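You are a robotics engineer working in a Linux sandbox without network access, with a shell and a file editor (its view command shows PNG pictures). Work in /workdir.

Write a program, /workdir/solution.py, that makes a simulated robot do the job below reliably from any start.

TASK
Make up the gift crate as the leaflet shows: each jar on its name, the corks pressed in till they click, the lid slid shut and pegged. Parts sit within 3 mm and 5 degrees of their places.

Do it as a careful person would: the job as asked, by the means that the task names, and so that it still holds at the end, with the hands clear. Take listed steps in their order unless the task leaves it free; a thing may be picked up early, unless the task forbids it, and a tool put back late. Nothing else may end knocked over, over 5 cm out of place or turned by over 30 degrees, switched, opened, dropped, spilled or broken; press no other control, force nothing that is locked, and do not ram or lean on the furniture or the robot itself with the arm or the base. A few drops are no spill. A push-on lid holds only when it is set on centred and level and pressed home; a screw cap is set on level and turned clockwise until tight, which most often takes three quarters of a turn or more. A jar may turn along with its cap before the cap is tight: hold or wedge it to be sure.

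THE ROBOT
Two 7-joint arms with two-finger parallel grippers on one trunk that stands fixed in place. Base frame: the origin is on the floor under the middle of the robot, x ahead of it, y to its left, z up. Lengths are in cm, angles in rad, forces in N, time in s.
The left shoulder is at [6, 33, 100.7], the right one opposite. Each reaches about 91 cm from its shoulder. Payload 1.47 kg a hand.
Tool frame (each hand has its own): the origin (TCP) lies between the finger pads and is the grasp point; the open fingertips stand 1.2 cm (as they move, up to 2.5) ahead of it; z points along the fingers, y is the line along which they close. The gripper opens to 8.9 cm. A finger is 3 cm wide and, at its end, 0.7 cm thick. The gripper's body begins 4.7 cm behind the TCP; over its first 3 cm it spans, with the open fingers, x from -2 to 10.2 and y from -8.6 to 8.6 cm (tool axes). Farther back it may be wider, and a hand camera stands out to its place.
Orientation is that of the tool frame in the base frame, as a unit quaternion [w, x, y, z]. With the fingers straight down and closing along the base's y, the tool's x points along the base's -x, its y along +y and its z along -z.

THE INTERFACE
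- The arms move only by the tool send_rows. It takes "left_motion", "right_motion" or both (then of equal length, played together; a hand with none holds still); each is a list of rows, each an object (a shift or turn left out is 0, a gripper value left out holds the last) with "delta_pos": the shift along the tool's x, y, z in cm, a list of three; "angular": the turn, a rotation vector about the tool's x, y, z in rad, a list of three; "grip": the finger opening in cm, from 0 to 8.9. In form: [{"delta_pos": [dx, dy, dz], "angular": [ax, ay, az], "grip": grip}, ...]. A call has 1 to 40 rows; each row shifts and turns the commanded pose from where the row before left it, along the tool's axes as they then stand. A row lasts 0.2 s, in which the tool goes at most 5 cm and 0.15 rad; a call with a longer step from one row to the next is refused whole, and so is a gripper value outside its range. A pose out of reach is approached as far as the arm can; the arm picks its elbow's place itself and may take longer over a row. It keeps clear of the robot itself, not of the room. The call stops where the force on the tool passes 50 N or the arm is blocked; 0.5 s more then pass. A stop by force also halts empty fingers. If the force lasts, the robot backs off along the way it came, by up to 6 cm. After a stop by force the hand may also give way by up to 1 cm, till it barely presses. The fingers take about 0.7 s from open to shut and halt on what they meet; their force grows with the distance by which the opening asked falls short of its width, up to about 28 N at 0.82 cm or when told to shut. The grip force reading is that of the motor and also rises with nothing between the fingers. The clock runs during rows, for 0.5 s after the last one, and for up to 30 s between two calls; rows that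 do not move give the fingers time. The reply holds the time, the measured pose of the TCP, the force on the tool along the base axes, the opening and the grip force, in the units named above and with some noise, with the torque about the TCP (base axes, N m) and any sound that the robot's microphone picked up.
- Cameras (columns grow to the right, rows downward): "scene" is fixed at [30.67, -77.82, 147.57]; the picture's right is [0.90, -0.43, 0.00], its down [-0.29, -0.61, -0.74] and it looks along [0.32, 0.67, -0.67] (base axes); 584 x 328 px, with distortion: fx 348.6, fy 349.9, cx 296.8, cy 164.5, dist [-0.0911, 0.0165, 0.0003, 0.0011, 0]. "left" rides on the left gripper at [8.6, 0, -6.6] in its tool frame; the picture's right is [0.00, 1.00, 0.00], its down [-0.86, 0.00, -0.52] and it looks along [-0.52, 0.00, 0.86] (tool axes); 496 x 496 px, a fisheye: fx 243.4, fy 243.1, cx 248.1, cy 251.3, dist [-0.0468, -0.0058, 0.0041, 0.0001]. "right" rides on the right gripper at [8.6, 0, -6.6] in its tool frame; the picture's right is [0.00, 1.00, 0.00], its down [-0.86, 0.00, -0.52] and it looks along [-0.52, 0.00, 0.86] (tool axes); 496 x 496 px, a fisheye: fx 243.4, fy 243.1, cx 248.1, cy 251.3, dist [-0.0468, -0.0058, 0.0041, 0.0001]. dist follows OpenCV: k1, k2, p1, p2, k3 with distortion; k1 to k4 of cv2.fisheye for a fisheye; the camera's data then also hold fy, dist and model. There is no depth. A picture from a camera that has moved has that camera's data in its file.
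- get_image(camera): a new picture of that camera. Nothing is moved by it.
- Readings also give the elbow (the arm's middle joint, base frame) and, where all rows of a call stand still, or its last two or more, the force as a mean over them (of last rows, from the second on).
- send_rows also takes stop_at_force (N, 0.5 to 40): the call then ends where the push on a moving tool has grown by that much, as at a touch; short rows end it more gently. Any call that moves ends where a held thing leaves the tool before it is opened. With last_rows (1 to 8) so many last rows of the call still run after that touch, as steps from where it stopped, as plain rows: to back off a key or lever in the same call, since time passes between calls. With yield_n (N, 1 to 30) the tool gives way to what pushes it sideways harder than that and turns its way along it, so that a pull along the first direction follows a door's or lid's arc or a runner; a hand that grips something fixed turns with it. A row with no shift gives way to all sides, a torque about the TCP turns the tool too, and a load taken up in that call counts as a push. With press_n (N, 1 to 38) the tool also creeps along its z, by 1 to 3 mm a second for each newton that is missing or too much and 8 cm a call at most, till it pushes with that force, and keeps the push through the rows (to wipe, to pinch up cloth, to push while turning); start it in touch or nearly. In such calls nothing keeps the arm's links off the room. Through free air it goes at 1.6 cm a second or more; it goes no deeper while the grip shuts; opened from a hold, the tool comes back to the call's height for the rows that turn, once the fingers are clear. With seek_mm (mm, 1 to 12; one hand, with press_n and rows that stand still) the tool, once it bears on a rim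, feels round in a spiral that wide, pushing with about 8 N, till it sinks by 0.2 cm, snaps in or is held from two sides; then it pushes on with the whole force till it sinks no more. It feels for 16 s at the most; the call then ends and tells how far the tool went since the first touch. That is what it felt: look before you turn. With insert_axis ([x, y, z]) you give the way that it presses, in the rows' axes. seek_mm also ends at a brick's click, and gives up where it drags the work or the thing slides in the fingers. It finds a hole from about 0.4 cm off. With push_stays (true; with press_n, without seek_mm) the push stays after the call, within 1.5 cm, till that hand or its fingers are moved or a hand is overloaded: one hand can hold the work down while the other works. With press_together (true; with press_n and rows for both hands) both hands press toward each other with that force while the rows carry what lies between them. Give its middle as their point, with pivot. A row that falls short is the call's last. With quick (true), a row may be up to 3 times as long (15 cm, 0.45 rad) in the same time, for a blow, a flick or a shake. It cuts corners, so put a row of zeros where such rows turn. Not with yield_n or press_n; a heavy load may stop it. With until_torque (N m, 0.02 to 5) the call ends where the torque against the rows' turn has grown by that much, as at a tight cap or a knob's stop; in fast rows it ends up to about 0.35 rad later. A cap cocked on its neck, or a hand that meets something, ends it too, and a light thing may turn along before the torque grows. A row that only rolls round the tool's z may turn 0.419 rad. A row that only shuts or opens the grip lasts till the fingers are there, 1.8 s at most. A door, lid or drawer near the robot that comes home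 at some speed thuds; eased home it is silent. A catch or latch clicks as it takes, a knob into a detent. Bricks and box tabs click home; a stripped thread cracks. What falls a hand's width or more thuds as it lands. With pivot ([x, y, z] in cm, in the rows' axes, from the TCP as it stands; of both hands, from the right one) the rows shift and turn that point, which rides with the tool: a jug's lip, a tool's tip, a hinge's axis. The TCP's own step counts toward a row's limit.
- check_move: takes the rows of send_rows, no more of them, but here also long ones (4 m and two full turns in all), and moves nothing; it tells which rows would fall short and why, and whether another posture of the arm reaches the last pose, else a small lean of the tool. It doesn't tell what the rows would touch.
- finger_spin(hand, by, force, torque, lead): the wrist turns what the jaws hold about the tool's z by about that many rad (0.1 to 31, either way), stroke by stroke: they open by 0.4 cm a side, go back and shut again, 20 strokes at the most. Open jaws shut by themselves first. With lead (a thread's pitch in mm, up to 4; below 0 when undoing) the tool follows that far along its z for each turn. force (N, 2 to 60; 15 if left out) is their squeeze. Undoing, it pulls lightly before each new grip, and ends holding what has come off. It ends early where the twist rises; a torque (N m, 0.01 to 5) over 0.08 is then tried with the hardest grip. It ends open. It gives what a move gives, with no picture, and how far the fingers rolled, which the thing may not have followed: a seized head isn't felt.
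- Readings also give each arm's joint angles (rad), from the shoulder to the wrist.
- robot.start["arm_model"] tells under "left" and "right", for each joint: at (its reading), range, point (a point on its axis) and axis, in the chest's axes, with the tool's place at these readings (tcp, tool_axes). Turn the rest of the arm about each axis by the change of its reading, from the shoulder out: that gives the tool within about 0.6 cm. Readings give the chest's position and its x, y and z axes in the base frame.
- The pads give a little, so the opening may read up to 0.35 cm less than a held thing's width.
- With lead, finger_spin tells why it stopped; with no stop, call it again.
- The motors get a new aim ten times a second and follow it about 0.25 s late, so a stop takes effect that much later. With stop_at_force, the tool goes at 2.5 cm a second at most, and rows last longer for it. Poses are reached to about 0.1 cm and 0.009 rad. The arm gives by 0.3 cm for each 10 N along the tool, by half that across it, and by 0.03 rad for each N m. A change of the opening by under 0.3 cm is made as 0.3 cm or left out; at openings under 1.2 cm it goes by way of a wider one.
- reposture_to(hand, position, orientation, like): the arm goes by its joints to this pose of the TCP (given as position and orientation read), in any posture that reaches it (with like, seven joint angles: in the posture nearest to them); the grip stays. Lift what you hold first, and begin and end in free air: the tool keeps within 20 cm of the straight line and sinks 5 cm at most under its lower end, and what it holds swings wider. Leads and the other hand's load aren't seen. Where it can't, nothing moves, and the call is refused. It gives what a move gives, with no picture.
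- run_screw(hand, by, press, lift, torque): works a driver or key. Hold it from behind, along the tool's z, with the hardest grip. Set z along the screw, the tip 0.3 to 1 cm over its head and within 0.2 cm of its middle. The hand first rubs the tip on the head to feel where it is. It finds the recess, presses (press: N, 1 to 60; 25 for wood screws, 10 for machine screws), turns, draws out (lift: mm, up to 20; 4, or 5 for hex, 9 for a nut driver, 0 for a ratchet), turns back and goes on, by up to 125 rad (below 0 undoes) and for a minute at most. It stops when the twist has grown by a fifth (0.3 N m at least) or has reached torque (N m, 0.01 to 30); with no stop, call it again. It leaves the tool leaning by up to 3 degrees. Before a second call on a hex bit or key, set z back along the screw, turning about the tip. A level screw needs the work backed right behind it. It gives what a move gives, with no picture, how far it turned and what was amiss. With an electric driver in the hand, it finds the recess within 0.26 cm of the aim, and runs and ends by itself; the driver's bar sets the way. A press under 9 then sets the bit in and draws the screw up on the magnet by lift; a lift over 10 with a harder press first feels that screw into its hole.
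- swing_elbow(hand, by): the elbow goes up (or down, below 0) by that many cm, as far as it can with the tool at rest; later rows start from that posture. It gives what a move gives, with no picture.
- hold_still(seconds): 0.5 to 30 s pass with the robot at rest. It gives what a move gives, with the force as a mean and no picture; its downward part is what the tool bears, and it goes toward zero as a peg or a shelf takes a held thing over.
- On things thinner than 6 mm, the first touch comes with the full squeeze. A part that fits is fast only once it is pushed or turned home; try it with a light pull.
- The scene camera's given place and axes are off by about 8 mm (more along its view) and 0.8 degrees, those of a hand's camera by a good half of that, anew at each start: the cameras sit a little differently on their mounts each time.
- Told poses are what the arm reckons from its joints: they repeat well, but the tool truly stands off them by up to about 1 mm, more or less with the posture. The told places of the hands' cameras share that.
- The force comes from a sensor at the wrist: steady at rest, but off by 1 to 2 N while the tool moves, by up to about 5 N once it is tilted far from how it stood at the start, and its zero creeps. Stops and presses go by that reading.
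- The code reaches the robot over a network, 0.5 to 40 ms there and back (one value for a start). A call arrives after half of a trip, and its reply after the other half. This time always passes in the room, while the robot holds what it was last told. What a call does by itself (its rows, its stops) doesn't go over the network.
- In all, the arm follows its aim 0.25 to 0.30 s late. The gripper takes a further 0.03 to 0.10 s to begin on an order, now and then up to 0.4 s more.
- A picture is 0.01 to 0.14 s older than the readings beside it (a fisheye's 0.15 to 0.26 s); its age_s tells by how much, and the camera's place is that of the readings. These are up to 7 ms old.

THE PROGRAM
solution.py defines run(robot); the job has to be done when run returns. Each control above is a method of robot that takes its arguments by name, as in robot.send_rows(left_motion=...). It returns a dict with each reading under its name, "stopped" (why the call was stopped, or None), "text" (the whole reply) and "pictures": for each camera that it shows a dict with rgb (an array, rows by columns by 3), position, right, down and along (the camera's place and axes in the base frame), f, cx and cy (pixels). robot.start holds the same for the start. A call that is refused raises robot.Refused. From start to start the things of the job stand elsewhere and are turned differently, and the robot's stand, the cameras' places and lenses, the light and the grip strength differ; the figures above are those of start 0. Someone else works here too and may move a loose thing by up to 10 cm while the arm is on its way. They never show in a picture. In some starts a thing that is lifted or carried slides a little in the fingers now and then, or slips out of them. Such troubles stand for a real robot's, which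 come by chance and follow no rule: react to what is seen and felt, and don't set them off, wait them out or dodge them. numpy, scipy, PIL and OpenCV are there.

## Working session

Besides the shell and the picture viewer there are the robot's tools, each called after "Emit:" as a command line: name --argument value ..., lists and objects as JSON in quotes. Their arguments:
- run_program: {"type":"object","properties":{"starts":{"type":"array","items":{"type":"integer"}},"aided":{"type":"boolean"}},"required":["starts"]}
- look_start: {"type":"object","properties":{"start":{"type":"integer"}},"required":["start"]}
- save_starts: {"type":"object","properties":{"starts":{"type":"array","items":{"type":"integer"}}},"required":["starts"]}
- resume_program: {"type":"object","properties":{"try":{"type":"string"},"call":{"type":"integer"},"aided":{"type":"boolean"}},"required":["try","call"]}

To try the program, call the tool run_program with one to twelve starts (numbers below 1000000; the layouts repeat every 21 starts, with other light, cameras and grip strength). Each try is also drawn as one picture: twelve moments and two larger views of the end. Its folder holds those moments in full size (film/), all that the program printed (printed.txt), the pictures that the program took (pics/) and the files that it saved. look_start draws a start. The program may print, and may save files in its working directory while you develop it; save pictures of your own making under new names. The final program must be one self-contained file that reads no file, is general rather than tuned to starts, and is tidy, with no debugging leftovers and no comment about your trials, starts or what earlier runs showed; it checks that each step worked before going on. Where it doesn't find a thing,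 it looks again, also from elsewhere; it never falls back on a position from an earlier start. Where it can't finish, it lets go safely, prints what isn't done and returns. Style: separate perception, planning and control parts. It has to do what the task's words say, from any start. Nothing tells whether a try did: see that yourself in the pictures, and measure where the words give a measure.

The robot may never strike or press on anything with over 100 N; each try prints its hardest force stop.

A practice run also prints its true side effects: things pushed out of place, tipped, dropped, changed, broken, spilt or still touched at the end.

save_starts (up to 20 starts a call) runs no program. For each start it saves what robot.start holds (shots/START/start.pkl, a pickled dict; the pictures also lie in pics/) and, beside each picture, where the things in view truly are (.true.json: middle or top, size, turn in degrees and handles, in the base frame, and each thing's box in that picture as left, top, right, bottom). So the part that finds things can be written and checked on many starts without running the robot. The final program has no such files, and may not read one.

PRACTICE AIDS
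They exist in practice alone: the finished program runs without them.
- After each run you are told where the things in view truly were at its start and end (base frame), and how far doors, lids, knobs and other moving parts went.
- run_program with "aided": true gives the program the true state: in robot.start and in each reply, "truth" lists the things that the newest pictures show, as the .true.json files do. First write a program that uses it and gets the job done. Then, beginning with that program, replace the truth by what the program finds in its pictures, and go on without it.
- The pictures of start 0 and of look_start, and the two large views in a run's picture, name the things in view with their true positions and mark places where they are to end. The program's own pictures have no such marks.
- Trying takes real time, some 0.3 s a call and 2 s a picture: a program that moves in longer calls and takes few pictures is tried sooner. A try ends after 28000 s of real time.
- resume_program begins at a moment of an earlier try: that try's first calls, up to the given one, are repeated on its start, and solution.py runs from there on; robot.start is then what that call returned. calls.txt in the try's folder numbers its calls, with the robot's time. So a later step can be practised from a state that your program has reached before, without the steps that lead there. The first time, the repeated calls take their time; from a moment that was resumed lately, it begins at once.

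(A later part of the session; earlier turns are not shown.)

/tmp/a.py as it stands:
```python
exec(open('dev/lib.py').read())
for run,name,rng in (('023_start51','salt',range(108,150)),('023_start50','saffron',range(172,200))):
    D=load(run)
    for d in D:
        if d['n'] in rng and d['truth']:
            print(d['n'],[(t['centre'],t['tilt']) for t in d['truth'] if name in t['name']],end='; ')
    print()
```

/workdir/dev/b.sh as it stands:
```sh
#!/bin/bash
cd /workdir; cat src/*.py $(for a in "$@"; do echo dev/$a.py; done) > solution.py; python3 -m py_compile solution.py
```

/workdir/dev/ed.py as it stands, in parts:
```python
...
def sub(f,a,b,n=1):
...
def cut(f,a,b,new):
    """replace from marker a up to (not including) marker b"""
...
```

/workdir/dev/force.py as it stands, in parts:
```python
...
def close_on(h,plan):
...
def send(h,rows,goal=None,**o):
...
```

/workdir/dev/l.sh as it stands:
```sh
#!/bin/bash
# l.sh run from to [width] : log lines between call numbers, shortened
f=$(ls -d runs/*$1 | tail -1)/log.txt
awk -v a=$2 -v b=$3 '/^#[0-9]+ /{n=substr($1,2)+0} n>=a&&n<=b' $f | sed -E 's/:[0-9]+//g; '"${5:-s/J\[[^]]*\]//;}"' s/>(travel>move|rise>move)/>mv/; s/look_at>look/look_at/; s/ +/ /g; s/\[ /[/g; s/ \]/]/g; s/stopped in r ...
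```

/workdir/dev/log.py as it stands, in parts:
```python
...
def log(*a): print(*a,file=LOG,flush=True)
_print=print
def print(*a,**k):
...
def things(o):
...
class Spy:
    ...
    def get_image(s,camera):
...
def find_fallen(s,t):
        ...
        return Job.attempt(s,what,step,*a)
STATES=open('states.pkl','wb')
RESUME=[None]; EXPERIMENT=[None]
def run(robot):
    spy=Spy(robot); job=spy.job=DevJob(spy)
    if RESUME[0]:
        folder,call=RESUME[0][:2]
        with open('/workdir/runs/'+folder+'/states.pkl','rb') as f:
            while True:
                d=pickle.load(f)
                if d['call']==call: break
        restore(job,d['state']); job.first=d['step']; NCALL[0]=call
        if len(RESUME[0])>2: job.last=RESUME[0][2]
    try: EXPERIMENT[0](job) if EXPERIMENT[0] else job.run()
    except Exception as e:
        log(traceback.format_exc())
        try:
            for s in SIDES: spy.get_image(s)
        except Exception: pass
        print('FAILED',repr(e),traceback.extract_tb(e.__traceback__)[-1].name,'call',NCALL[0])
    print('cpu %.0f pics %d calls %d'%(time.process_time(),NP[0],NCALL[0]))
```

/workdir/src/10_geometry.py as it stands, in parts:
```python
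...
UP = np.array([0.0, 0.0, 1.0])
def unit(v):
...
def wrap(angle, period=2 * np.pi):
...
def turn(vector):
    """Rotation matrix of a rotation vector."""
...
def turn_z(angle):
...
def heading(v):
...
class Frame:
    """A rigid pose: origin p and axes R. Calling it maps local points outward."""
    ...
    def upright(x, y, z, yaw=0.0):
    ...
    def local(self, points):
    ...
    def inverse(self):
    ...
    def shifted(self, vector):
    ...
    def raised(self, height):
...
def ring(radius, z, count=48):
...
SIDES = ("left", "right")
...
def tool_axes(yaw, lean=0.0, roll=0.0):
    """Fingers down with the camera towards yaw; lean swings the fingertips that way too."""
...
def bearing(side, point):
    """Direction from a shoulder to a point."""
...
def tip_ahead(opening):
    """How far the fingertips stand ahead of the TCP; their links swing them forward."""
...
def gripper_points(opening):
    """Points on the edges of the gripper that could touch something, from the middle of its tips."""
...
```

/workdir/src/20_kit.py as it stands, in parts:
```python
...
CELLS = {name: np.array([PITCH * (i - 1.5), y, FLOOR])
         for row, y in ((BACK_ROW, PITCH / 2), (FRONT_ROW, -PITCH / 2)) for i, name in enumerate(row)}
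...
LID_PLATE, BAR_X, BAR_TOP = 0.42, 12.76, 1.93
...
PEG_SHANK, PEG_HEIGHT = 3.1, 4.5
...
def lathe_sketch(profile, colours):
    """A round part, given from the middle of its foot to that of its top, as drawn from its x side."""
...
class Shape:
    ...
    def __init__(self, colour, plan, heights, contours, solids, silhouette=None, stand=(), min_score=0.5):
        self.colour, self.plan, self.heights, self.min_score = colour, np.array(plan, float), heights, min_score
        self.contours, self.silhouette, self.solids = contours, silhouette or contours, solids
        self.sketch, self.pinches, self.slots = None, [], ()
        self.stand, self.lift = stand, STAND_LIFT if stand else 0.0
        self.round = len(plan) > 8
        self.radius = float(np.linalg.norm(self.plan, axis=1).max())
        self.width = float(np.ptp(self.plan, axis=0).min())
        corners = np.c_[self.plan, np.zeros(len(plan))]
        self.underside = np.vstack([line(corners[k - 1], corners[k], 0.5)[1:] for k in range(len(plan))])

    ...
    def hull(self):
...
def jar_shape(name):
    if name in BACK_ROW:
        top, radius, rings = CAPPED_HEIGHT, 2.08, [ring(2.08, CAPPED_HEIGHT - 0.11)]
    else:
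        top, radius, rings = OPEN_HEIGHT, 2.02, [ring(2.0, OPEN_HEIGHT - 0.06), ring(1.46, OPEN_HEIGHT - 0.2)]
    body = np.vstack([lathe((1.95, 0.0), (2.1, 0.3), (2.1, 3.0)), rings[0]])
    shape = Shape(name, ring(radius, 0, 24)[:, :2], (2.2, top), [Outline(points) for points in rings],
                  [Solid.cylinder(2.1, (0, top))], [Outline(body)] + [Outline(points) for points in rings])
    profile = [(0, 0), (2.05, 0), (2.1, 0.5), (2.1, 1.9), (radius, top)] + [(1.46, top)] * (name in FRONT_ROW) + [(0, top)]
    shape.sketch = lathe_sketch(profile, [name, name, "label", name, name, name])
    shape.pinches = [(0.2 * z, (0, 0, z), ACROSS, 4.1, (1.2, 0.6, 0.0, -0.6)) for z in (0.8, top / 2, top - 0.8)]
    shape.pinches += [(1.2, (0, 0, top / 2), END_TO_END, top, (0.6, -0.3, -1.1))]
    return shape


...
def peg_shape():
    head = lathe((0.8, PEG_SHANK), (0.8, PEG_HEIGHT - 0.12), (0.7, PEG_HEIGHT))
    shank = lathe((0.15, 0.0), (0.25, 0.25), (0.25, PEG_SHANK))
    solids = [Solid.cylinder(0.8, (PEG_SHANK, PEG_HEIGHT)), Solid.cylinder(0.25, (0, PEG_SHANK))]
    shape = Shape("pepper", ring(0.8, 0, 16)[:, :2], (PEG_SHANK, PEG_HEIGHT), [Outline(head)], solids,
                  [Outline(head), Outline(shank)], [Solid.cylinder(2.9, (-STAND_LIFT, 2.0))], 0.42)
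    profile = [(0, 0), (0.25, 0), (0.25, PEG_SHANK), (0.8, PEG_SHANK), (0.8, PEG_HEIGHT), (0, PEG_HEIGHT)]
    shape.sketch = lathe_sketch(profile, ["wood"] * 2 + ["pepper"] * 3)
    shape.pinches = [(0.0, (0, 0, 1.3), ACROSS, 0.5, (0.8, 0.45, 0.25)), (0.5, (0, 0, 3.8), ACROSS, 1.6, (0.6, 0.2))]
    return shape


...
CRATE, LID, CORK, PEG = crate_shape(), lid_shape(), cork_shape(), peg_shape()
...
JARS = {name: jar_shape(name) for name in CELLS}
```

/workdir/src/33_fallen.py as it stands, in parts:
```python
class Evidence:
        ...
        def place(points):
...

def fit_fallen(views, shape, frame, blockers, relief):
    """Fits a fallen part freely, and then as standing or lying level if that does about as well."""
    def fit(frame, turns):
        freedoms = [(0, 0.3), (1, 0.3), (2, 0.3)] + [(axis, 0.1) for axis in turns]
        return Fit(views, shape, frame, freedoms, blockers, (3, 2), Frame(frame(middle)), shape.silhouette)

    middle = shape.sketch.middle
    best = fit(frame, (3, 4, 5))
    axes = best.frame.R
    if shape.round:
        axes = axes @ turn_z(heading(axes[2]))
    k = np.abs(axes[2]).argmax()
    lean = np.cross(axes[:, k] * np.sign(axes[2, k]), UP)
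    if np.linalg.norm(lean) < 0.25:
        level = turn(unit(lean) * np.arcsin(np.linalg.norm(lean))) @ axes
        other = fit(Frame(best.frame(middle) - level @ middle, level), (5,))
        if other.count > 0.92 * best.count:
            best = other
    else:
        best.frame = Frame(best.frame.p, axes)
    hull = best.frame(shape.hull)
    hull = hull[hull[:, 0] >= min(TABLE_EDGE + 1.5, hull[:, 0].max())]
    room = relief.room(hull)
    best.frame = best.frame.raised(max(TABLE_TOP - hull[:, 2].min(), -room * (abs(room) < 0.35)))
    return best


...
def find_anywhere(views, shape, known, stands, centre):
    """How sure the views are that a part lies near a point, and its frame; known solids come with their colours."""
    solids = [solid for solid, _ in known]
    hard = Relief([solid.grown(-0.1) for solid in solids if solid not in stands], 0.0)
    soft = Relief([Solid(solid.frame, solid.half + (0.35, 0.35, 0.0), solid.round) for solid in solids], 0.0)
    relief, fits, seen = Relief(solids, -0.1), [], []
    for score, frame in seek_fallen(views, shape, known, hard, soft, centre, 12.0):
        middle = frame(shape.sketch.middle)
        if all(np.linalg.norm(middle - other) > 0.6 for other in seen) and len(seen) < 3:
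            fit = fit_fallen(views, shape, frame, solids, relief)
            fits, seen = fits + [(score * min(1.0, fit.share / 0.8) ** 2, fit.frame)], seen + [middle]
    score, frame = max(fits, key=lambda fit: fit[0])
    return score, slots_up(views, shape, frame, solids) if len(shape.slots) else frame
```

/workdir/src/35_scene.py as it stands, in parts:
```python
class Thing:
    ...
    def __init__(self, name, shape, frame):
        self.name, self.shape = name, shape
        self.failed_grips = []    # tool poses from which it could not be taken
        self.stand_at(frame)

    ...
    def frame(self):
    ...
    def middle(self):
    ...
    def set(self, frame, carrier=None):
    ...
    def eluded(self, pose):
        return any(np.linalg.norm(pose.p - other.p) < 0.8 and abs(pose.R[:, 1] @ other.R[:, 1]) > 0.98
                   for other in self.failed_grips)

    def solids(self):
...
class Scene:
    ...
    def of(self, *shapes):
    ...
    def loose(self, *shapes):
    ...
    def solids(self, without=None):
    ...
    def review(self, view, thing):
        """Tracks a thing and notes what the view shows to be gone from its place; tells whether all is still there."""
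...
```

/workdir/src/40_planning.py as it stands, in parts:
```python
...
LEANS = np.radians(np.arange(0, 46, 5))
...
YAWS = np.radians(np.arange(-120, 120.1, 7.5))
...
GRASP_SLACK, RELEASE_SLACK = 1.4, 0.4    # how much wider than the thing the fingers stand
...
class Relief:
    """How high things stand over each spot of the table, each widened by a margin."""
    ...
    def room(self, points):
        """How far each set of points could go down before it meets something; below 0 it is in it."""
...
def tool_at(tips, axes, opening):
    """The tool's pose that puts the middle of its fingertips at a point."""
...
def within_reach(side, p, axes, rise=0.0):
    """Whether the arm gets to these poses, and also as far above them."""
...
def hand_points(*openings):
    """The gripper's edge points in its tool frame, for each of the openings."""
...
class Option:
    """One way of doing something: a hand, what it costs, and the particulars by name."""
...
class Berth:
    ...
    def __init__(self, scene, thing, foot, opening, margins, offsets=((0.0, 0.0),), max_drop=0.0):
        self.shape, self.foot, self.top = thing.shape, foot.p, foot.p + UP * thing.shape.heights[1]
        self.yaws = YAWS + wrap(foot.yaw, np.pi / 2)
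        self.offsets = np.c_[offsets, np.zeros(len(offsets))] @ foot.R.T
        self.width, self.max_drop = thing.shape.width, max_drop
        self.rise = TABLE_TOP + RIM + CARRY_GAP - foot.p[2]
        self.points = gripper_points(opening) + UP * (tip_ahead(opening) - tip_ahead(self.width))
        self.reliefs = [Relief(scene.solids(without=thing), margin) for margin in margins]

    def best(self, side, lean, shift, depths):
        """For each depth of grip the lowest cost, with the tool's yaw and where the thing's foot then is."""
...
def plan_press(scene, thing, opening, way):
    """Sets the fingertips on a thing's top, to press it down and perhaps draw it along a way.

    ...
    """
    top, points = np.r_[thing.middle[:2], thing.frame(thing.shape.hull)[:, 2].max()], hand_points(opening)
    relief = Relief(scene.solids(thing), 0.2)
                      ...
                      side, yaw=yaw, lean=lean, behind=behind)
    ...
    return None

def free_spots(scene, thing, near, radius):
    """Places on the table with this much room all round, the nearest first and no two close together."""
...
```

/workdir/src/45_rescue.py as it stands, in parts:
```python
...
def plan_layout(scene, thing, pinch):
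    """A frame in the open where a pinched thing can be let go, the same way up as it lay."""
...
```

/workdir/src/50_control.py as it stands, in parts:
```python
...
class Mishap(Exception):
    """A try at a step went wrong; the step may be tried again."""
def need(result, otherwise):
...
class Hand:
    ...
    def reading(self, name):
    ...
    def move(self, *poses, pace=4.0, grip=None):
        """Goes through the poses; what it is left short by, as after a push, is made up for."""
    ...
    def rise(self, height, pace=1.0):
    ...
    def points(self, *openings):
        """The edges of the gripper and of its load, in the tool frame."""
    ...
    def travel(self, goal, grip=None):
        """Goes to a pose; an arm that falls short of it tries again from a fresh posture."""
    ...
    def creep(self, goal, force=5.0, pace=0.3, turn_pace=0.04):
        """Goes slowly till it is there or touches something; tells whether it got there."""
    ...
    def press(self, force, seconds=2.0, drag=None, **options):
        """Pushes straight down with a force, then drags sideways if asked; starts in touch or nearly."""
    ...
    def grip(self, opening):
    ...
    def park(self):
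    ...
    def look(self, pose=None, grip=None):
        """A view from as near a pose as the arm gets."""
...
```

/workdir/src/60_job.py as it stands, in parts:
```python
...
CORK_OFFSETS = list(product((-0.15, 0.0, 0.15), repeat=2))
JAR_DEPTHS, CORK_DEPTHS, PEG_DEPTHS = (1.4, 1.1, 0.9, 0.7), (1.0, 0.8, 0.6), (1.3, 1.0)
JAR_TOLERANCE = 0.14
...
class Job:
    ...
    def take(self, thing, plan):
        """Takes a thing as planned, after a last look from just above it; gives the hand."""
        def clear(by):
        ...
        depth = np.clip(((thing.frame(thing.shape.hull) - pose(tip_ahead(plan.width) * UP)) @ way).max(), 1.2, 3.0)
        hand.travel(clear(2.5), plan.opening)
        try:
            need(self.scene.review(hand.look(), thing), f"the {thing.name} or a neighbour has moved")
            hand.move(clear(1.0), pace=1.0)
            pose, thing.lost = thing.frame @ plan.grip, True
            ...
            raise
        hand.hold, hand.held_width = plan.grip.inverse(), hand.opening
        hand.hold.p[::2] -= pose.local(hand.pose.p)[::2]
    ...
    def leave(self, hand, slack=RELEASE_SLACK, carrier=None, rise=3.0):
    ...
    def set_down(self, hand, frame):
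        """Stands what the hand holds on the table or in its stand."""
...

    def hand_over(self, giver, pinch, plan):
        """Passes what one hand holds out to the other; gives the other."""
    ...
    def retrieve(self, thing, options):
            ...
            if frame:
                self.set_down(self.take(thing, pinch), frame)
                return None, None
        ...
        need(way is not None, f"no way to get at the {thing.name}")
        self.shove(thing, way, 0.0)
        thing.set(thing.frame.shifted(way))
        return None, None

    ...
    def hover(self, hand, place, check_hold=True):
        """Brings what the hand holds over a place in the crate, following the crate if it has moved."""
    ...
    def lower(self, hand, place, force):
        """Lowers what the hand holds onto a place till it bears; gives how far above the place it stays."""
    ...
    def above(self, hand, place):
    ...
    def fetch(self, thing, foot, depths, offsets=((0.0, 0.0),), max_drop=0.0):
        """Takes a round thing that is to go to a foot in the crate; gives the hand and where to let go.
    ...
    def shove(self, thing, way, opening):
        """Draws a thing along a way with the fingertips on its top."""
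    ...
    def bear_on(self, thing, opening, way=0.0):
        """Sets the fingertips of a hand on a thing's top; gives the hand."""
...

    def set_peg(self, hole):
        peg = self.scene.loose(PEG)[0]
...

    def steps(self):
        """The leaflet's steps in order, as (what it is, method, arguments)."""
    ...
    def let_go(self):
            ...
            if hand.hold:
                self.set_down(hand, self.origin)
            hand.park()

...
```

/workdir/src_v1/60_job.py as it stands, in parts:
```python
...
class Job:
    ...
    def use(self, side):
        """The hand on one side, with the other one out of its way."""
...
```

View /workdir/v/a.png

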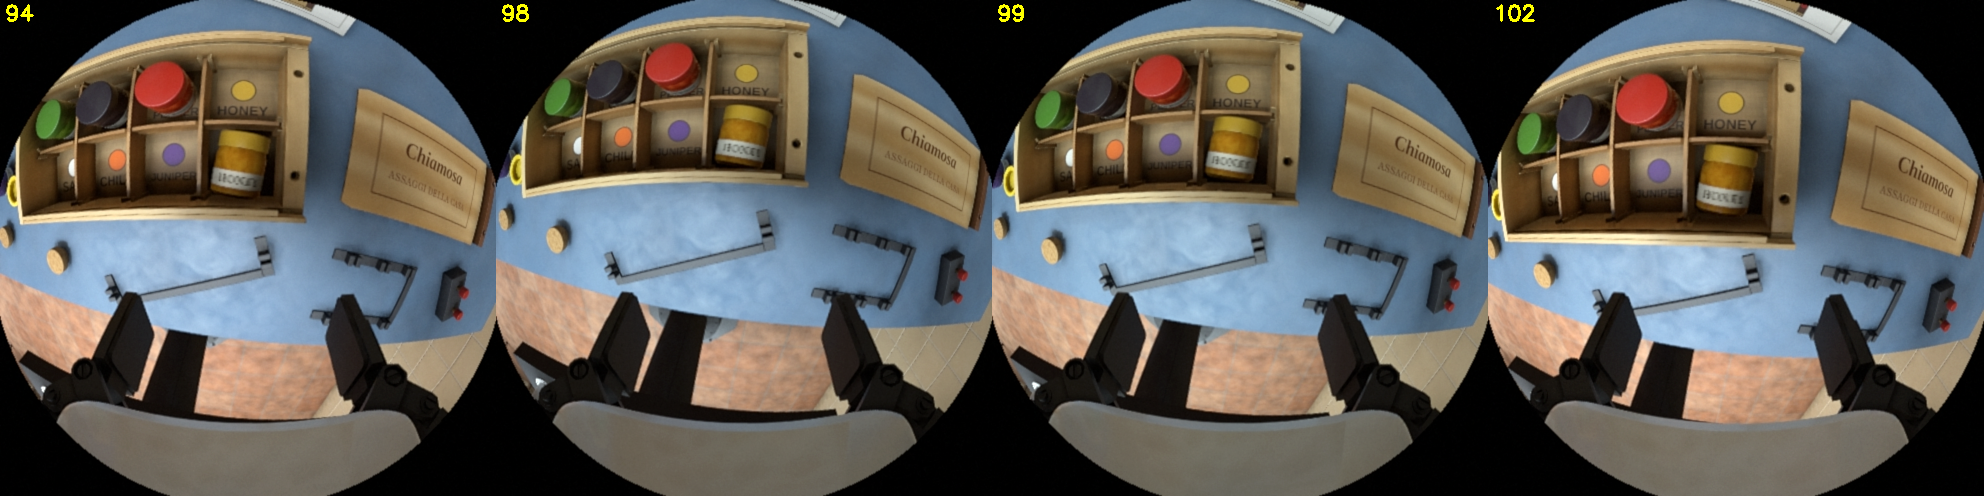

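```bash
cd /workdir
cat > /tmp/e.py <<'E'
exec(open('dev/ed.py').read())
# 1 both openings at a berth
sub('src/40_planning.py','''        self.points = gripper_points(opening) + UP * (tip_ahead(opening) - tip_ahead(self.width))
''','''        self.points = hand_points(self.width, opening) - UP * tip_ahead(self.width)
''')
# 4 peg slope
sub('src/20_kit.py','''        self.sketch, self.pinches, self.slots = None, [], ()
''','''        self.sketch, self.pinches, self.slots = None, [], ()
        self.slope = 0.0    # of its axis as it lies on a level top
''')
sub('src/20_kit.py','''    shape.sketch = lathe_sketch(profile, ["wood"] * 2 + ["pepper"] * 3)
''','''    shape.sketch, shape.slope = lathe_sketch(profile, ["wood"] * 2 + ["pepper"] * 3), 0.155
''')
sub('src/33_fallen.py','''        level = turn(unit(lean) * np.arcsin(np.linalg.norm(lean))) @ axes
''','''        level = turn(unit(lean) * np.arcsin(np.linalg.norm(lean))) @ axes @ turn((0.0, shape.slope * (k == 0), 0.0))
''')
sub('src/33_fallen.py','''    if np.linalg.norm(lean) < 0.25:''','''    if np.linalg.norm(lean) < 0.25 + shape.slope:''')
E
python3 /tmp/e.py; sed -n '/^def turn(/,/^def heading/p;/^def tool_axes/,/^def gripper_points/p' src/10_geometry.py; sed -n '/^def gripper_points/,$p' src/10_geometry.py
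```

```text
def turn(vector):
    """Rotation matrix of a rotation vector."""
    return Rotation.from_rotvec(vector).as_matrix()


def turn_z(angle):
    c, s = np.cos(angle), np.sin(angle)
    return np.array([[c, -s, 0.0], [s, c, 0.0], [0.0, 0.0, 1.0]])


def turned(points, axes):
    """One copy of the points for each of a stack of orientations."""
    return points @ np.swapaxes(axes, -1, -2)


def turn_vector(matrix):
    return Rotation.from_matrix(matrix).as_rotvec()


def heading(v):
def tool_axes(yaw, lean=0.0, roll=0.0):
    """Fingers down with the camera towards yaw; lean swings the fingertips that way too."""
    return turn(np.multiply.outer(yaw, UP)) @ turn([roll, -lean, 0.0]) @ FINGERS_DOWN


def tool_angles(R):
    """The yaw, lean and roll that tool_axes turns into R."""
    m = R @ FINGERS_DOWN
    yaw = np.arctan2(m[1, 0] - m[0, 1], m[0, 0] + m[1, 1])
    swing = turn_vector(turn_z(-yaw) @ m)
    return np.array([yaw, -swing[1], swing[0]])


def bearing(side, point):
    """Direction from a shoulder to a point."""
    return heading(np.asarray(point)[:2] - SHOULDER[side][:2])


def stretch(side, p, R):
    """How far the wrist's centre has to be from the shoulder; takes stacks of poses too."""
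    axis = R[..., 2]
    wrist = p - WRIST_BEHIND * axis - SHOULDER[side]
    along = (wrist * axis).sum(-1)
    aside = np.linalg.norm(wrist - along[..., None] * axis, axis=-1)
    return np.hypot(along, aside - WRIST_ASIDE)


def tip_ahead(opening):
    """How far the fingertips stand ahead of the TCP; their links swing them forward."""
    return np.sqrt(5.5 ** 2 - (opening / 2 - 0.9) ** 2) - 3.0


def gripper_solids(opening):
    """The gripper in its tool frame, as far as it gets into its camera's way."""
    tip, inner = tip_ahead(opening), opening / 2
    solids = [Solid.box((-2.3, 3.3), (-5.6, 5.6), (-22.0, -4.1))]
    for s in (-1, 1):
        solids += [Solid.box((-1.5, 1.5), (s * inner, s * (inner + TIP_THICK)), (tip - TIP_LONG, tip)),
                   Solid.box((-1.5, 1.5), (s * inner, s * (inner + FINGER_THICK)), (tip - 7.0, tip - TIP_LONG)),
                   Solid(Frame((0, s * (inner + 2.5), tip - 6.0), turn([s * 0.86, 0, 0])), (1.4, 1.0, 2.8))]
    return solids


def hand_solids(opening):
    """The gripper with its camera and the box on its back."""
    return gripper_solids(opening) + [Solid.box((3.3, 10.5), (-2.4, 2.4), (-16.0, -5.5)),
                                      Solid.box((-5.8, -2.3), (-4.0, 4.0), (-22.0, -7.2))]


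def gripper_points(opening):
def gripper_points(opening):
    """Points on the edges of the gripper that could touch something, from the middle of its tips."""
    inner, body = opening / 2, -4.2 - tip_ahead(opening)
    profile = [(0.0, 0.0), (TIP_THICK, 0.0), (FINGER_THICK, -TIP_LONG), (FINGER_THICK, -FINGER_LONG),
               (FINGER_THICK + 3.2, -FINGER_LONG - 3.2)]
    parts = []
    for s in (-1, 1):
        corners = np.array([[(x, s * (inner + y), z) for y, z in profile] for x in (-1.5, 1.5)])
        parts += [line(corners[0, k], corners[1, k], 0.4) for k in range(4)]
        parts += [line(edge[k], edge[k + 1], 0.45)[1:] for edge in corners for k in (2, 3)]
    for xs, half, z in (((-2.6, 3.4), 5.6, body), ((6.6, 10.5), 2.4, body - 1.4), ((-5.8, -2.6), 2.1, body - 3.0)):
        loop = [(xs[0], -half, z), (xs[1], -half, z), (xs[1], half, z), (xs[0], half, z)]
        parts += [line(loop[k - 1], loop[k], 0.9)[1:] for k in range(4)]
    return np.vstack(parts)
```

```bash
cd /workdir; cat > /tmp/e.py <<'E'
exec(open('dev/ed.py').read())
sub('src/60_job.py','(1.0, 0.8, 0.6), (1.3, 1.0)','(1.0, 0.8, 0.6), (1.2, 1.0, 0.7)')
cut('src/40_planning.py','''    top, points = np.r_[thing.middle[:2]''','''def free_spots''','''    hull, points = thing.frame(thing.shape.hull), hand_points(opening)
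    crest = hull[hull[:, 2] > hull[:, 2].max() - 0.1]
    top = np.r_[(crest.min(0) + crest.max(0))[:2] / 2, crest[:, 2].max()]
    relief = Relief(scene.solids(thing), 0.2)
    options = [Option(lean + 0.4 * abs(behind - 1.5 * (lean == 0)) + 0.1 * abs(yaw - bearing(side, top) / 2)
                      + 0.02 * abs(bearing(side, top)), side, yaw=yaw, lean=lean, behind=behind)
               for side, lean, yaw, behind in product(SIDES, LEANS[:8], YAWS[::2], (0.2, 0.6, 1.0, 1.5, 2.0, 2.6))
               if behind <= 1.0 or lean < 0.2]
    for option in sorted(options, key=lambda o: o.cost):
        axes = tool_axes(option.yaw, option.lean)
        option.pose = tool_at(top + 1.5 * axes[:, 0] * CORNER - option.behind * turn_z(option.yaw)[:, 0], axes, opening)
        if (within_reach(option.side, option.pose.p, axes, 4.0)
                and min(relief.room(option.pose(points) + shift) for shift in (0.0, way)) > 0.1):
            return option
    return None


'''.replace(' * CORNER',''))
E
python3 /tmp/e.py; cat dev/ed.py; sed -n '/^def plan_press/,/^def free_spots/p' src/40_planning.py
cat > dev/rs.py <<'E'
RESUME[0]=('023_start51',234)
def ex(job):
    jar=job.scene.of(JARS['pesto'])[0]
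    for depth in (-0.8,-1.0,-1.2,-1.4,-1.55):
        job.eyes.find_fallen(jar); h=job.arms.use('left')
        yaw=wrap(heading(jar.frame.R[:,2]),np.pi); w=2*np.sqrt(2.1**2-depth**2)
        pose=tool_at(jar.middle-UP*depth,tool_axes(yaw),w)
        h.travel(pose.raised(4),w+0.8); h.creep(pose,5); h.grip(0); a=h.opening; z=h.pose.p[2]-pose.p[2]
        h.rise(1.0,0.5); b=h.opening; f=h.reading('wrist_force')[2]
        h.send([{}]*25); c=h.opening
        log('RESULT',depth,round(w,2),a,round(z,2),b,f,c,h.reading('wrist_force')[2])
        h.creep(pose,4); h.grip(w+1); h.rise(4)
EXPERIMENT[0]=ex
E
dev/b.sh log rs
```

```text
import re
def sub(f,a,b,n=1):
    f='/workdir/src/'+f if '/' not in f else f
    s=open(f).read(); assert a in s,(f,a); open(f,'w').write(s.replace(a,b) if n==0 else s.replace(a,b,n))
def cut(f,a,b,new):
    """replace from marker a up to (not including) marker b"""
    f='/workdir/src/'+f if '/' not in f else f
    s=open(f).read(); i=s.index(a); j=len(s) if b is None else s.index(b,i+1); open(f,'w').write(s[:i]+new+s[j:])
def plan_press(scene, thing, opening, way):
    """Sets the fingertips on a thing's top, to press it down and perhaps draw it along a way.

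    Leaning fingers bear with their rear corner, which goes as near the middle as the walls allow.
    """
    hull, points = thing.frame(thing.shape.hull), hand_points(opening)
    crest = hull[hull[:, 2] > hull[:, 2].max() - 0.1]
    top = np.r_[(crest.min(0) + crest.max(0))[:2] / 2, crest[:, 2].max()]
    relief = Relief(scene.solids(thing), 0.2)
    options = [Option(lean + 0.4 * abs(behind - 1.5 * (lean == 0)) + 0.1 * abs(yaw - bearing(side, top) / 2)
                      + 0.02 * abs(bearing(side, top)), side, yaw=yaw, lean=lean, behind=behind)
               for side, lean, yaw, behind in product(SIDES, LEANS[:8], YAWS[::2], (0.2, 0.6, 1.0, 1.5, 2.0, 2.6))
               if behind <= 1.0 or lean < 0.2]
    for option in sorted(options, key=lambda o: o.cost):
        axes = tool_axes(option.yaw, option.lean)
        option.pose = tool_at(top + 1.5 * axes[:, 0] - option.behind * turn_z(option.yaw)[:, 0], axes, opening)
        if (within_reach(option.side, option.pose.p, axes, 4.0)
                and min(relief.room(option.pose(points) + shift) for shift in (0.0, way)) > 0.1):
            return option
    return None


def free_spots(scene, thing, near, radius):
```

Emit:
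resume_program --try "023_start51" --call 234 --aided true

```text
start 51: the program ran to its end; ended at 562 s after 15 calls; force stops 0; side effects: none; picture: runs/024_start51/film.png
truly, at the start (base frame, cm): gift crate middle [70.4, -4.8, 77.7], turned -87.0 degrees; long divider middle [57.7, -2.9, 76.2], turned -88.0 degrees; short divider middle [57.7, -28.3, 76.2], turned 3.0 degrees; short divider middle [57.9, -32.7, 76.2], turned 3.0 degrees; short divider middle [58.1, -37.1, 76.2], turned 3.0 degrees; pesto jar middle [76.9, 40.9, 76.6], turned -105.0 degrees; olive jar middle [82.0, 28.9, 76.6], turned -123.0 degrees; pepper jar middle [75.1, 23.7, 76.6], turned -99.0 degrees; honey jar middle [77.8, 16.4, 76.6], turned -63.0 degrees; salt jar middle [69.6, 37.1, 76.1], turned -99.0 degrees; chilli jar middle [70.2, 30.1, 76.1], turned -88.0 degrees; juniper jar middle [65.9, 22.9, 76.1], turned -74.0 degrees; saffron jar middle [70.5, 14.3, 76.1], turned -97.0 degrees; sliding lid middle [77.0, -38.3, 75.0], turned -90.0 degrees; lid peg middle [53.4, -43.8, 76.6], turned -92.0 degrees; lid peg middle [57.4, -43.9, 76.6], turned -92.0 degrees
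truly, at the end (base frame, cm): gift crate middle [70.2, -5.0, 77.7], turned -87.0 degrees; long divider middle [70.2, -4.5, 76.4], turned -87.0 degrees; short divider middle [70.5, -11.0, 76.4], turned 3.0 degrees; short divider middle [70.0, 1.8, 76.4], turned 3.0 degrees; short divider middle [70.2, -4.5, 76.4], turned 3.0 degrees; pesto jar middle [60.5, 14.5, 76.1], turned 123.0 degrees; olive jar middle [82.0, 28.9, 76.6], turned -123.0 degrees; pepper jar middle [75.1, 23.7, 76.6], turned -99.0 degrees; honey jar middle [79.5, 17.4, 76.6], turned -64.0 degrees; salt jar middle [69.6, 37.1, 76.1], turned -99.0 degrees; chilli jar middle [70.2, 30.1, 76.1], turned -88.0 degrees; juniper jar middle [65.9, 22.9, 76.1], turned -74.0 degrees; saffron jar middle [70.4, 14.3, 76.1], turned -97.0 degrees; sliding lid middle [77.0, -38.3, 75.0], turned -90.0 degrees; lid peg middle [53.4, -43.8, 76.6], turned -92.0 degrees; lid peg middle [57.4, -43.9, 76.6], turned -92.0 degrees
FAILED Mishap('the left arm was stopped') need call 249
cpu 12 pics 6 calls 249
```

```bash
cd /workdir; dev/l.sh 024_start51 240 250 250 | tail -22 | cut -c1-250
```

```text
#247 562s l ex>mv p[60.19 14.47 80.59] a[33 0 -0] F[0.1 -0.2 -0.2] w0.0 g21.2 stopped in row 5 (left hand): the held thing left the tool; the commanded pose is now the measured one 
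Traceback (most recent call last):
 File "solution.py", line 2535, in run
 try: EXPERIMENT[0](job) if EXPERIMENT[0] else job.run()
 ~~~~~~~~~~~~~^^^^^
 File "solution.py", line 2551, in ex
 h.rise(1.0,0.5); b=h.opening; f=h.reading('wrist_force')[2]
 ~~~~~~^^^^^^^^^
 File "solution.py", line 1795, in rise
 self.move(self.aimed.raised(height), pace=pace)
 ~~~~~~~~~^^^^^^^^^^^^^^^^^^^^^^^^^^^^^^^^^^^^^^
 File "solution.py", line 1777, in move
 need(self.send(rows, poses[-1]), f"the {self.side} arm was stopped")
 ~~~~^^^^^^^^^^^^^^^^^^^^^^^^^^^^^^^^^^^^^^^^^^^^^^^^^^^^^^^^^^^^^^^^
 File "solution.py", line 1699, in need
 raise Mishap(otherwise)
<run_path>.Mishap: the left arm was stopped

#248 PIC 4 l _run_module_as_main 
#249 PIC 5 r _run_module_as_main 
PRINT FAILED Mishap('the left arm was stopped') need call 249
PRINT cpu 12 pics 6 calls 249
```

```bash
cd /workdir; dev/l.sh 024_start51 235 247 200 | grep -v "fit\|PIC" | tail -8 | cut -c1-200
```

```text
 ~~~~~~~~~^^^^^^^^^^^^^^^^^^^^^^^^^^^^^^^^^^^^^^
 File "solution.py", line 1777, in move
 need(self.send(rows, poses[-1]), f"the {self.side} arm was stopped")
 ~~~~^^^^^^^^^^^^^^^^^^^^^^^^^^^^^^^^^^^^^^^^^^^^^^^^^^^^^^^^^^^^^^^^
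 File "solution.py", line 1699, in need
 raise Mishap(otherwise)
<run_path>.Mishap: the left arm was stopped
```

```bash
cd /workdir; grep "^#24[2-7]" runs/024_start51/log.txt | sed -E 's/ J\[[^]]*\]//' | cut -c1-170
```

```text
#242 540s l seek:1918>look_at:1864>look:1858>head_for:1811>move:1777 p[55.93  4.58 83.42] a[67. 32.  0.] F[-0.2 -0.2 -0.1] w8.87 g0.1  
#243 PIC 3 l ex:2547>find_fallen:2486>find_fallen:1931>seek:1918>look_at:1864>look:1859 
#244 555s l ex:2550>travel:1816>head_for:1811>move:1777 p[60.09 14.39 83.4 ] a[33. -0. -0.] F[ 0.2 -0.1 -0.1] w4.73 g0.0  
#245 559s l ex:2550>creep:1823 p[60.02 14.4  79.4 ] a[33. -0. -0.] F[ 0.3 -0.1 -0.2] w4.73 g0.1  
#246 560s l ex:2550>grip:1833 p[60.08 14.41 79.6 ] a[33. -0. -0.] F[-0.9  0.   3.4] w3.37 g28.1  
#247 562s l ex:2551>rise:1795>move:1777 p[60.19 14.47 80.59] a[33. -0. -0.] F[ 0.1 -0.2 -0.2] w0.0 g21.2 stopped in row 5 (left hand): the held thing left the tool; the c
```

```bash
cd /workdir; cat > dev/rs.py <<'E'
RESUME[0]=('023_start51',234)
def ex(job):
    jar=job.scene.of(JARS['pesto'])[0]
    for end,depth in ((0,0.0),(0,-0.2),(0,-0.4),(0,-0.6),(1,-1.1),(1,-1.35),(1,-1.55)):
      try:
        job.eyes.find_fallen(jar); h=job.arms.use('left')
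        yaw=wrap(heading(jar.frame.R[:,2])+end*np.pi/2,np.pi); w=5.3 if end else 2*np.sqrt(2.1**2-depth**2)
        pose=tool_at(jar.middle-UP*depth,tool_axes(yaw),w)
        h.travel(pose.raised(4),w+0.8); h.creep(pose,5); h.grip(0); a=h.opening; z=h.pose.p[2]-pose.p[2]
        log('RESULT',end,depth,round(w,2),a,round(z,2),h.reading('wrist_force')[2])
        h.rise(1.0,0.5); b=h.opening; f=h.reading('wrist_force')[2]
        h.send([{}]*25); c=h.opening
        log('RESULT    ',b,f,c,h.reading('wrist_force')[2])
        h.creep(pose,4); h.grip(w+1); h.rise(4)
      except Mishap as m: log('RESULT   ',m); h.rise(4)
EXPERIMENT[0]=ex
E
dev/b.sh log rs
```

```text
(no output)
```

Emit:
resume_program --try "023_start51" --call 234 --aided true

```text
start 51: the program ran to its end; ended at 906 s after 127 calls; force stops 0; side effects: none; picture: runs/025_start51/film.png
truly, at the start (base frame, cm): gift crate middle [70.4, -4.8, 77.7], turned -87.0 degrees; long divider middle [57.7, -2.9, 76.2], turned -88.0 degrees; short divider middle [57.7, -28.3, 76.2], turned 3.0 degrees; short divider middle [57.9, -32.7, 76.2], turned 3.0 degrees; short divider middle [58.1, -37.1, 76.2], turned 3.0 degrees; pesto jar middle [76.9, 40.9, 76.6], turned -105.0 degrees; olive jar middle [82.0, 28.9, 76.6], turned -123.0 degrees; pepper jar middle [75.1, 23.7, 76.6], turned -99.0 degrees; honey jar middle [77.8, 16.4, 76.6], turned -63.0 degrees; salt jar middle [69.6, 37.1, 76.1], turned -99.0 degrees; chilli jar middle [70.2, 30.1, 76.1], turned -88.0 degrees; juniper jar middle [65.9, 22.9, 76.1], turned -74.0 degrees; saffron jar middle [70.5, 14.3, 76.1], turned -97.0 degrees; sliding lid middle [77.0, -38.3, 75.0], turned -90.0 degrees; lid peg middle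 [53.4, -43.8, 76.6], turned -92.0 degrees; lid peg middle [57.4, -43.9, 76.6], turned -92.0 degrees
truly, at the end (base frame, cm): gift crate middle [70.2, -5.0, 77.7], turned -87.0 degrees; long divider middle [70.2, -4.5, 76.4], turned -87.0 degrees; short divider middle [70.5, -11.0, 76.4], turned 3.0 degrees; short divider middle [70.0, 1.8, 76.4], turned 3.0 degrees; short divider middle [70.2, -4.5, 76.4], turned 3.0 degrees; pesto jar middle [60.1, 14.4, 76.1], turned 121.0 degrees; olive jar middle [82.0, 28.9, 76.6], turned -123.0 degrees; pepper jar middle [75.1, 23.7, 76.6], turned -99.0 degrees; honey jar middle [79.5, 17.4, 76.6], turned -64.0 degrees; salt jar middle [69.6, 37.1, 76.1], turned -99.0 degrees; chilli jar middle [70.2, 30.1, 76.1], turned -88.0 degrees; juniper jar middle [65.9, 22.9, 76.1], turned -74.0 degrees; saffron jar middle [70.4, 14.3, 76.1], turned -97.0 degrees; sliding lid middle [77.0, -38.3, 75.0], turned -90.0 degrees; lid peg middle [53.4, -43.8, 76.6], turned -92.0 degrees; lid peg middle [57.4, -43.9, 76.6], turned -92.0 degrees
cpu 92 pics 32 calls 361
```

```bash
cd /workdir; grep RESULT runs/025_start51/log.txt
```

```text
RESULT 0 0.0 4.2 4.11 -0.05 -0.1
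RESULT     4.11 -1.0 4.11 -1.0
RESULT 0 -0.2 4.18 4.08 -0.06 0.0
RESULT     4.08 -1.2 4.08 -1.1
RESULT 0 -0.4 4.12 3.94 -0.04 0.0
RESULT     3.94 -1.1 3.94 -1.0
RESULT 0 -0.6 4.02 3.77 0.04 0.0
RESULT     3.77 -1.0 3.77 -1.0
RESULT 1 -1.1 5.3 5.27 0.0 0.2
RESULT     5.27 -0.9 5.27 -1.0
RESULT 1 -1.35 5.3 5.3 0.06 2.6
RESULT     5.3 -0.9 5.3 -0.9
RESULT 1 -1.55 5.3 5.27 0.01 0.2
RESULT     5.24 -0.7 5.24 -0.7
```

```bash
cd /workdir
cat > /tmp/e.py <<'E'
exec(open('dev/ed.py').read())
sub('20_kit.py','(1.2, 0.6, 0.0, -0.6)) for z','(1.2, 0.6, 0.0, -0.4)) for z')
sub('20_kit.py','top, (0.6, -0.3, -1.1))]','top, (0.6, -0.3, -1.1, -1.55))]')
sub('33_fallen.py','''def fit_fallen(views, shape, frame, blockers, relief):
''','''def unwedged(frame, hull, relief):
    """The frame, moved the least way sideways that takes a part out of the walls beside it."""
    ways = np.vstack([np.zeros(3)] + [ring(length, 0.0, 16) for length in np.arange(0.1, 0.9, 0.1)])
    return frame.shifted(ways[np.argmax(relief.room(frame(hull) + ways[:, None]) > -0.5)])


def fit_fallen(views, shape, frame, blockers, hard, relief):
''')
sub('33_fallen.py','''    hull = best.frame(shape.hull)
''','''    if shape.round:
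        best.frame = unwedged(best.frame, shape.hull, hard)
    hull = best.frame(shape.hull)
''')
sub('33_fallen.py','fit_fallen(views, shape, frame, solids, relief)','fit_fallen(views, shape, frame, solids, hard, relief)')
sub('60_job.py','''        self.shove(thing, way, 0.0)
        thing.set(thing.frame.shifted(way))
''','''        self.shove(thing, way, 0.0)
        thing.lost = True
''')
cut('60_job.py','''        hand.travel(clear(2.5), plan.opening)
''','''        hand.hold, hand.held_width = plan.grip.inverse()''','''        thing.failed_grips.append(pose)
        hand.travel(clear(2.5), plan.opening)
        try:
            if not self.scene.review(hand.look(), thing):
                thing.failed_grips.pop()
                raise Mishap(f"the {thing.name} or a neighbour has moved")
            hand.move(clear(1.0), pace=1.0)
            pose, thing.lost = thing.frame @ plan.grip, True
            need(hand.creep(pose, 6.0) or np.linalg.norm(hand.pose.p - pose.p) < 0.2,
                 f"the fingers met something on their way to the {thing.name}")
            need(hand.close_on(plan), f"the fingers did not close on the {thing.name}")
        except Mishap:
            hand.move(clear(2.5), pace=1.0)
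            raise
        thing.failed_grips.pop()
''')
E
python3 /tmp/e.py; sed -n 20,52p src/60_job.py
```

```text
    # ---- taking and leaving ----

    def take(self, thing, plan):
        """Takes a thing as planned, after a last look from just above it; gives the hand."""
        def clear(by):
            return (thing.frame @ plan.grip).shifted(way * (depth + by))

        hand, pose = self.arms.use(plan.side), thing.frame @ plan.grip
        way = way_out(pose.R)
        depth = np.clip(((thing.frame(thing.shape.hull) - pose(tip_ahead(plan.width) * UP)) @ way).max(), 1.2, 3.0)
        thing.failed_grips.append(pose)
        hand.travel(clear(2.5), plan.opening)
        try:
            if not self.scene.review(hand.look(), thing):
                thing.failed_grips.pop()
                raise Mishap(f"the {thing.name} or a neighbour has moved")
            hand.move(clear(1.0), pace=1.0)
            pose, thing.lost = thing.frame @ plan.grip, True
            need(hand.creep(pose, 6.0) or np.linalg.norm(hand.pose.p - pose.p) < 0.2,
                 f"the fingers met something on their way to the {thing.name}")
            need(hand.close_on(plan), f"the fingers did not close on the {thing.name}")
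        except Mishap:
            hand.move(clear(2.5), pace=1.0)
            raise
        thing.failed_grips.pop()
        hand.hold, hand.held_width = plan.grip.inverse(), hand.opening
        hand.hold.p[::2] -= pose.local(hand.pose.p)[::2]
        self.scene.held, self.origin = thing, thing.frame
        hand.rise(2.0 * (thing is not self.crate), 0.8)
        return hand

    def leave(self, hand, slack=RELEASE_SLACK, carrier=None, rise=3.0):
```

```bash
cd /workdir; cat > /tmp/e.py <<'E'
exec(open('dev/ed.py').read())
sub('60_job.py','''            if not self.scene.review(hand.look(), thing):
                thing.failed_grips.pop()
                raise Mishap(f"the {thing.name} or a neighbour has moved")
''','''            need(self.scene.review(hand.look(), thing), f"the {thing.name} or a neighbour has moved")
''')
sub('60_job.py','thing.failed_grips.append(pose)','thing.tried_grips.append(pose)')
sub('60_job.py','        thing.failed_grips.pop()\n','        thing.tried_grips = []\n')
sub('35_scene.py','self.failed_grips = []    # tool poses from which it could not be taken','self.tried_grips = []    # tool poses from which it has not been got')
sub('35_scene.py','self.failed_grips)','self.tried_grips)')
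sub('60_job.py','''    def hand_over(self''','''    def lay_out(self, hand, frame):
        """Lets go of a thing on the open table, where it may settle otherwise than it was held."""
        thing = self.scene.held
        self.set_down(hand, frame)
        thing.lost = True

    def put_back(self, hand):
        pose = self.origin @ hand.hold.inverse()
        if within_reach(hand.side, pose.p, pose.R, 3.0):
            return self.set_down(hand, self.origin)
        hold = Option(0.0, hand.side, grip=hand.hold.inverse(), width=hand.opening, opening=hand.opening + GRASP_SLACK)
        self.lay_out(hand, need(plan_layout(self.scene, self.scene.held, hold), "the table is crowded"))

    def hand_over(self''')
sub('60_job.py','self.set_down(self.take(thing, pinch), frame)','self.lay_out(self.take(thing, pinch), frame)')
sub('60_job.py','''                self.set_down(hand, self.origin)
            hand.park()''','''                self.put_back(hand)
            hand.park()''')
cut('60_job.py','    def set_peg(self','    def steps(self','''    def insert_peg(self, hand, place):
        for _ in range(3):
            self.hover(hand, place.raised(PEG_SHANK + 1.2))
            if self.lower(hand, place, 4.0) > PEG_SHANK - 0.6:
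                hand.press(10.0, seek_mm=5.0)
            if 0.3 < self.above(hand, place) < PEG_SHANK - 0.6:
                hand.press(10.0, 1.0 + 1.5 * self.above(hand, place))
            if self.above(hand, place) < 0.9:
                return self.leave(hand, 0.8)
            hand.rise(PEG_SHANK + 1.2 - self.above(hand, place), 0.5)
        raise Mishap("the peg does not go into its hole")

    def set_peg(self, hole):
        peg, foot = self.scene.loose(PEG)[0], np.array([BAR_X, hole[1], BAR_TOP - PEG_SHANK])
        self.insert_peg(*self.fetch(peg, foot, PEG_DEPTHS))
        peg.set(Frame(self.base.frame(foot)))
        hand = self.bear_on(peg, 0.0)
        hand.press(10.0, 1.0)
        proud = hand.pose(hand.points())[:, 2].min() - peg.frame.p[2] - PEG_HEIGHT
        hand.rise(3.0)
        need(proud < 0.25, "the peg is not home")
        peg.set(peg.frame, self.crate)

''')
E
python3 /tmp/e.py; grep -n failed_grips src/*.py dev/*.py; export OMP_NUM_THREADS=1; timeout 500 python3 dev/t_plan.py 3 | tail -8; dev/b.sh log
```

```text
start13 [70. -6.] -94 d0.1 d0.3 d0.3 d0.3 l2.1 l0.8 l0.8 l2.7 l3.7 l2.5 l3.1 > r3.8 l0.9 r0.0 l0.5 l2.3 lidr0.2 r0.0 r0.0 54s
start15 [72. -6.] -80 drag d0.2 d0.3 d0.2 d0.2 l3.0 l0.8 l1.1 l2.7 l3.9 l2.9 > r2.0 > r3.8 l0.9 r0.0 r0.7 l2.7 lidr0.2 r0.5 r0.0 48s
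start23 [72. -3.] -85 drag d0.4 d0.4 d0.3 d0.3 l2.1 l0.6 l1.2 l2.7 l3.7 l2.6 > r2.0 > r3.8 l0.9 l0.1 l0.5 l2.3 lidr0.1 r0.5 r0.0 33s
start6 [71.  0.] -83 drag d0.4 d0.5 d0.3 d0.3 l2.6 l0.4 l1.1 l2.8 l3.7 l2.1 l3.0 > r3.8 l0.9 l0.2 l0.1 l2.2 lidr0.1 r0.5 r0.0 31s
start8 [72. -4.] -84 drag d0.3 d0.4 d0.3 d0.3 l2.5 l0.7 l0.8 l2.7 l3.7 l2.6 > r2.0 > r3.8 l0.9 l0.1 l0.7 l2.8 lidr0.1 r0.5 r0.0 38s
```

```bash
cd /workdir; ls runs/023_start55 | head; cat > /tmp/e.py <<'E'
exec(open('dev/ed.py').read())
sub('/workdir/dev/log.py','''    print('cpu %.0f pics''','''    try: verdict(things(robot.get_image(camera='right')))
    except Exception as e: _print('no verdict',repr(e))
    print('cpu %.0f pics''')
sub('/workdir/dev/log.py','''STATES=open(''','''def verdict(T):
    if not T: return
    log('TRUTH',[{k:v for k,v in t.items() if k not in('box','size','handles')} for t in T])
    c=[t for t in T if 'crate' in t['name']][0]; F=Frame.upright(*c['centre'][:2],74,np.radians(c['yaw']))@Frame((-0.4,0,0))
    J=[np.linalg.norm((F.local(np.array(t['centre']))-CELLS[t['name'].split()[0]])[:2])+(9 if t['tilt']>3 else 0) for t in T if 'jar' in t['name']]
    L=[F.local(np.array(t['centre'])) for t in T if 'sliding' in t['name'] or 'peg' in t['name']]
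    print('VERDICT jars',len(J),'max %.2f'%max(J),'lid,pegs',*[np.round(l,1) for l in L])
STATES=open(''')
E
python3 /tmp/e.py; dev/b.sh log
```

```text
calls.txt
data.pkl
film
film.png
log.txt
pics
printed.txt
solution.py
states.pkl
```

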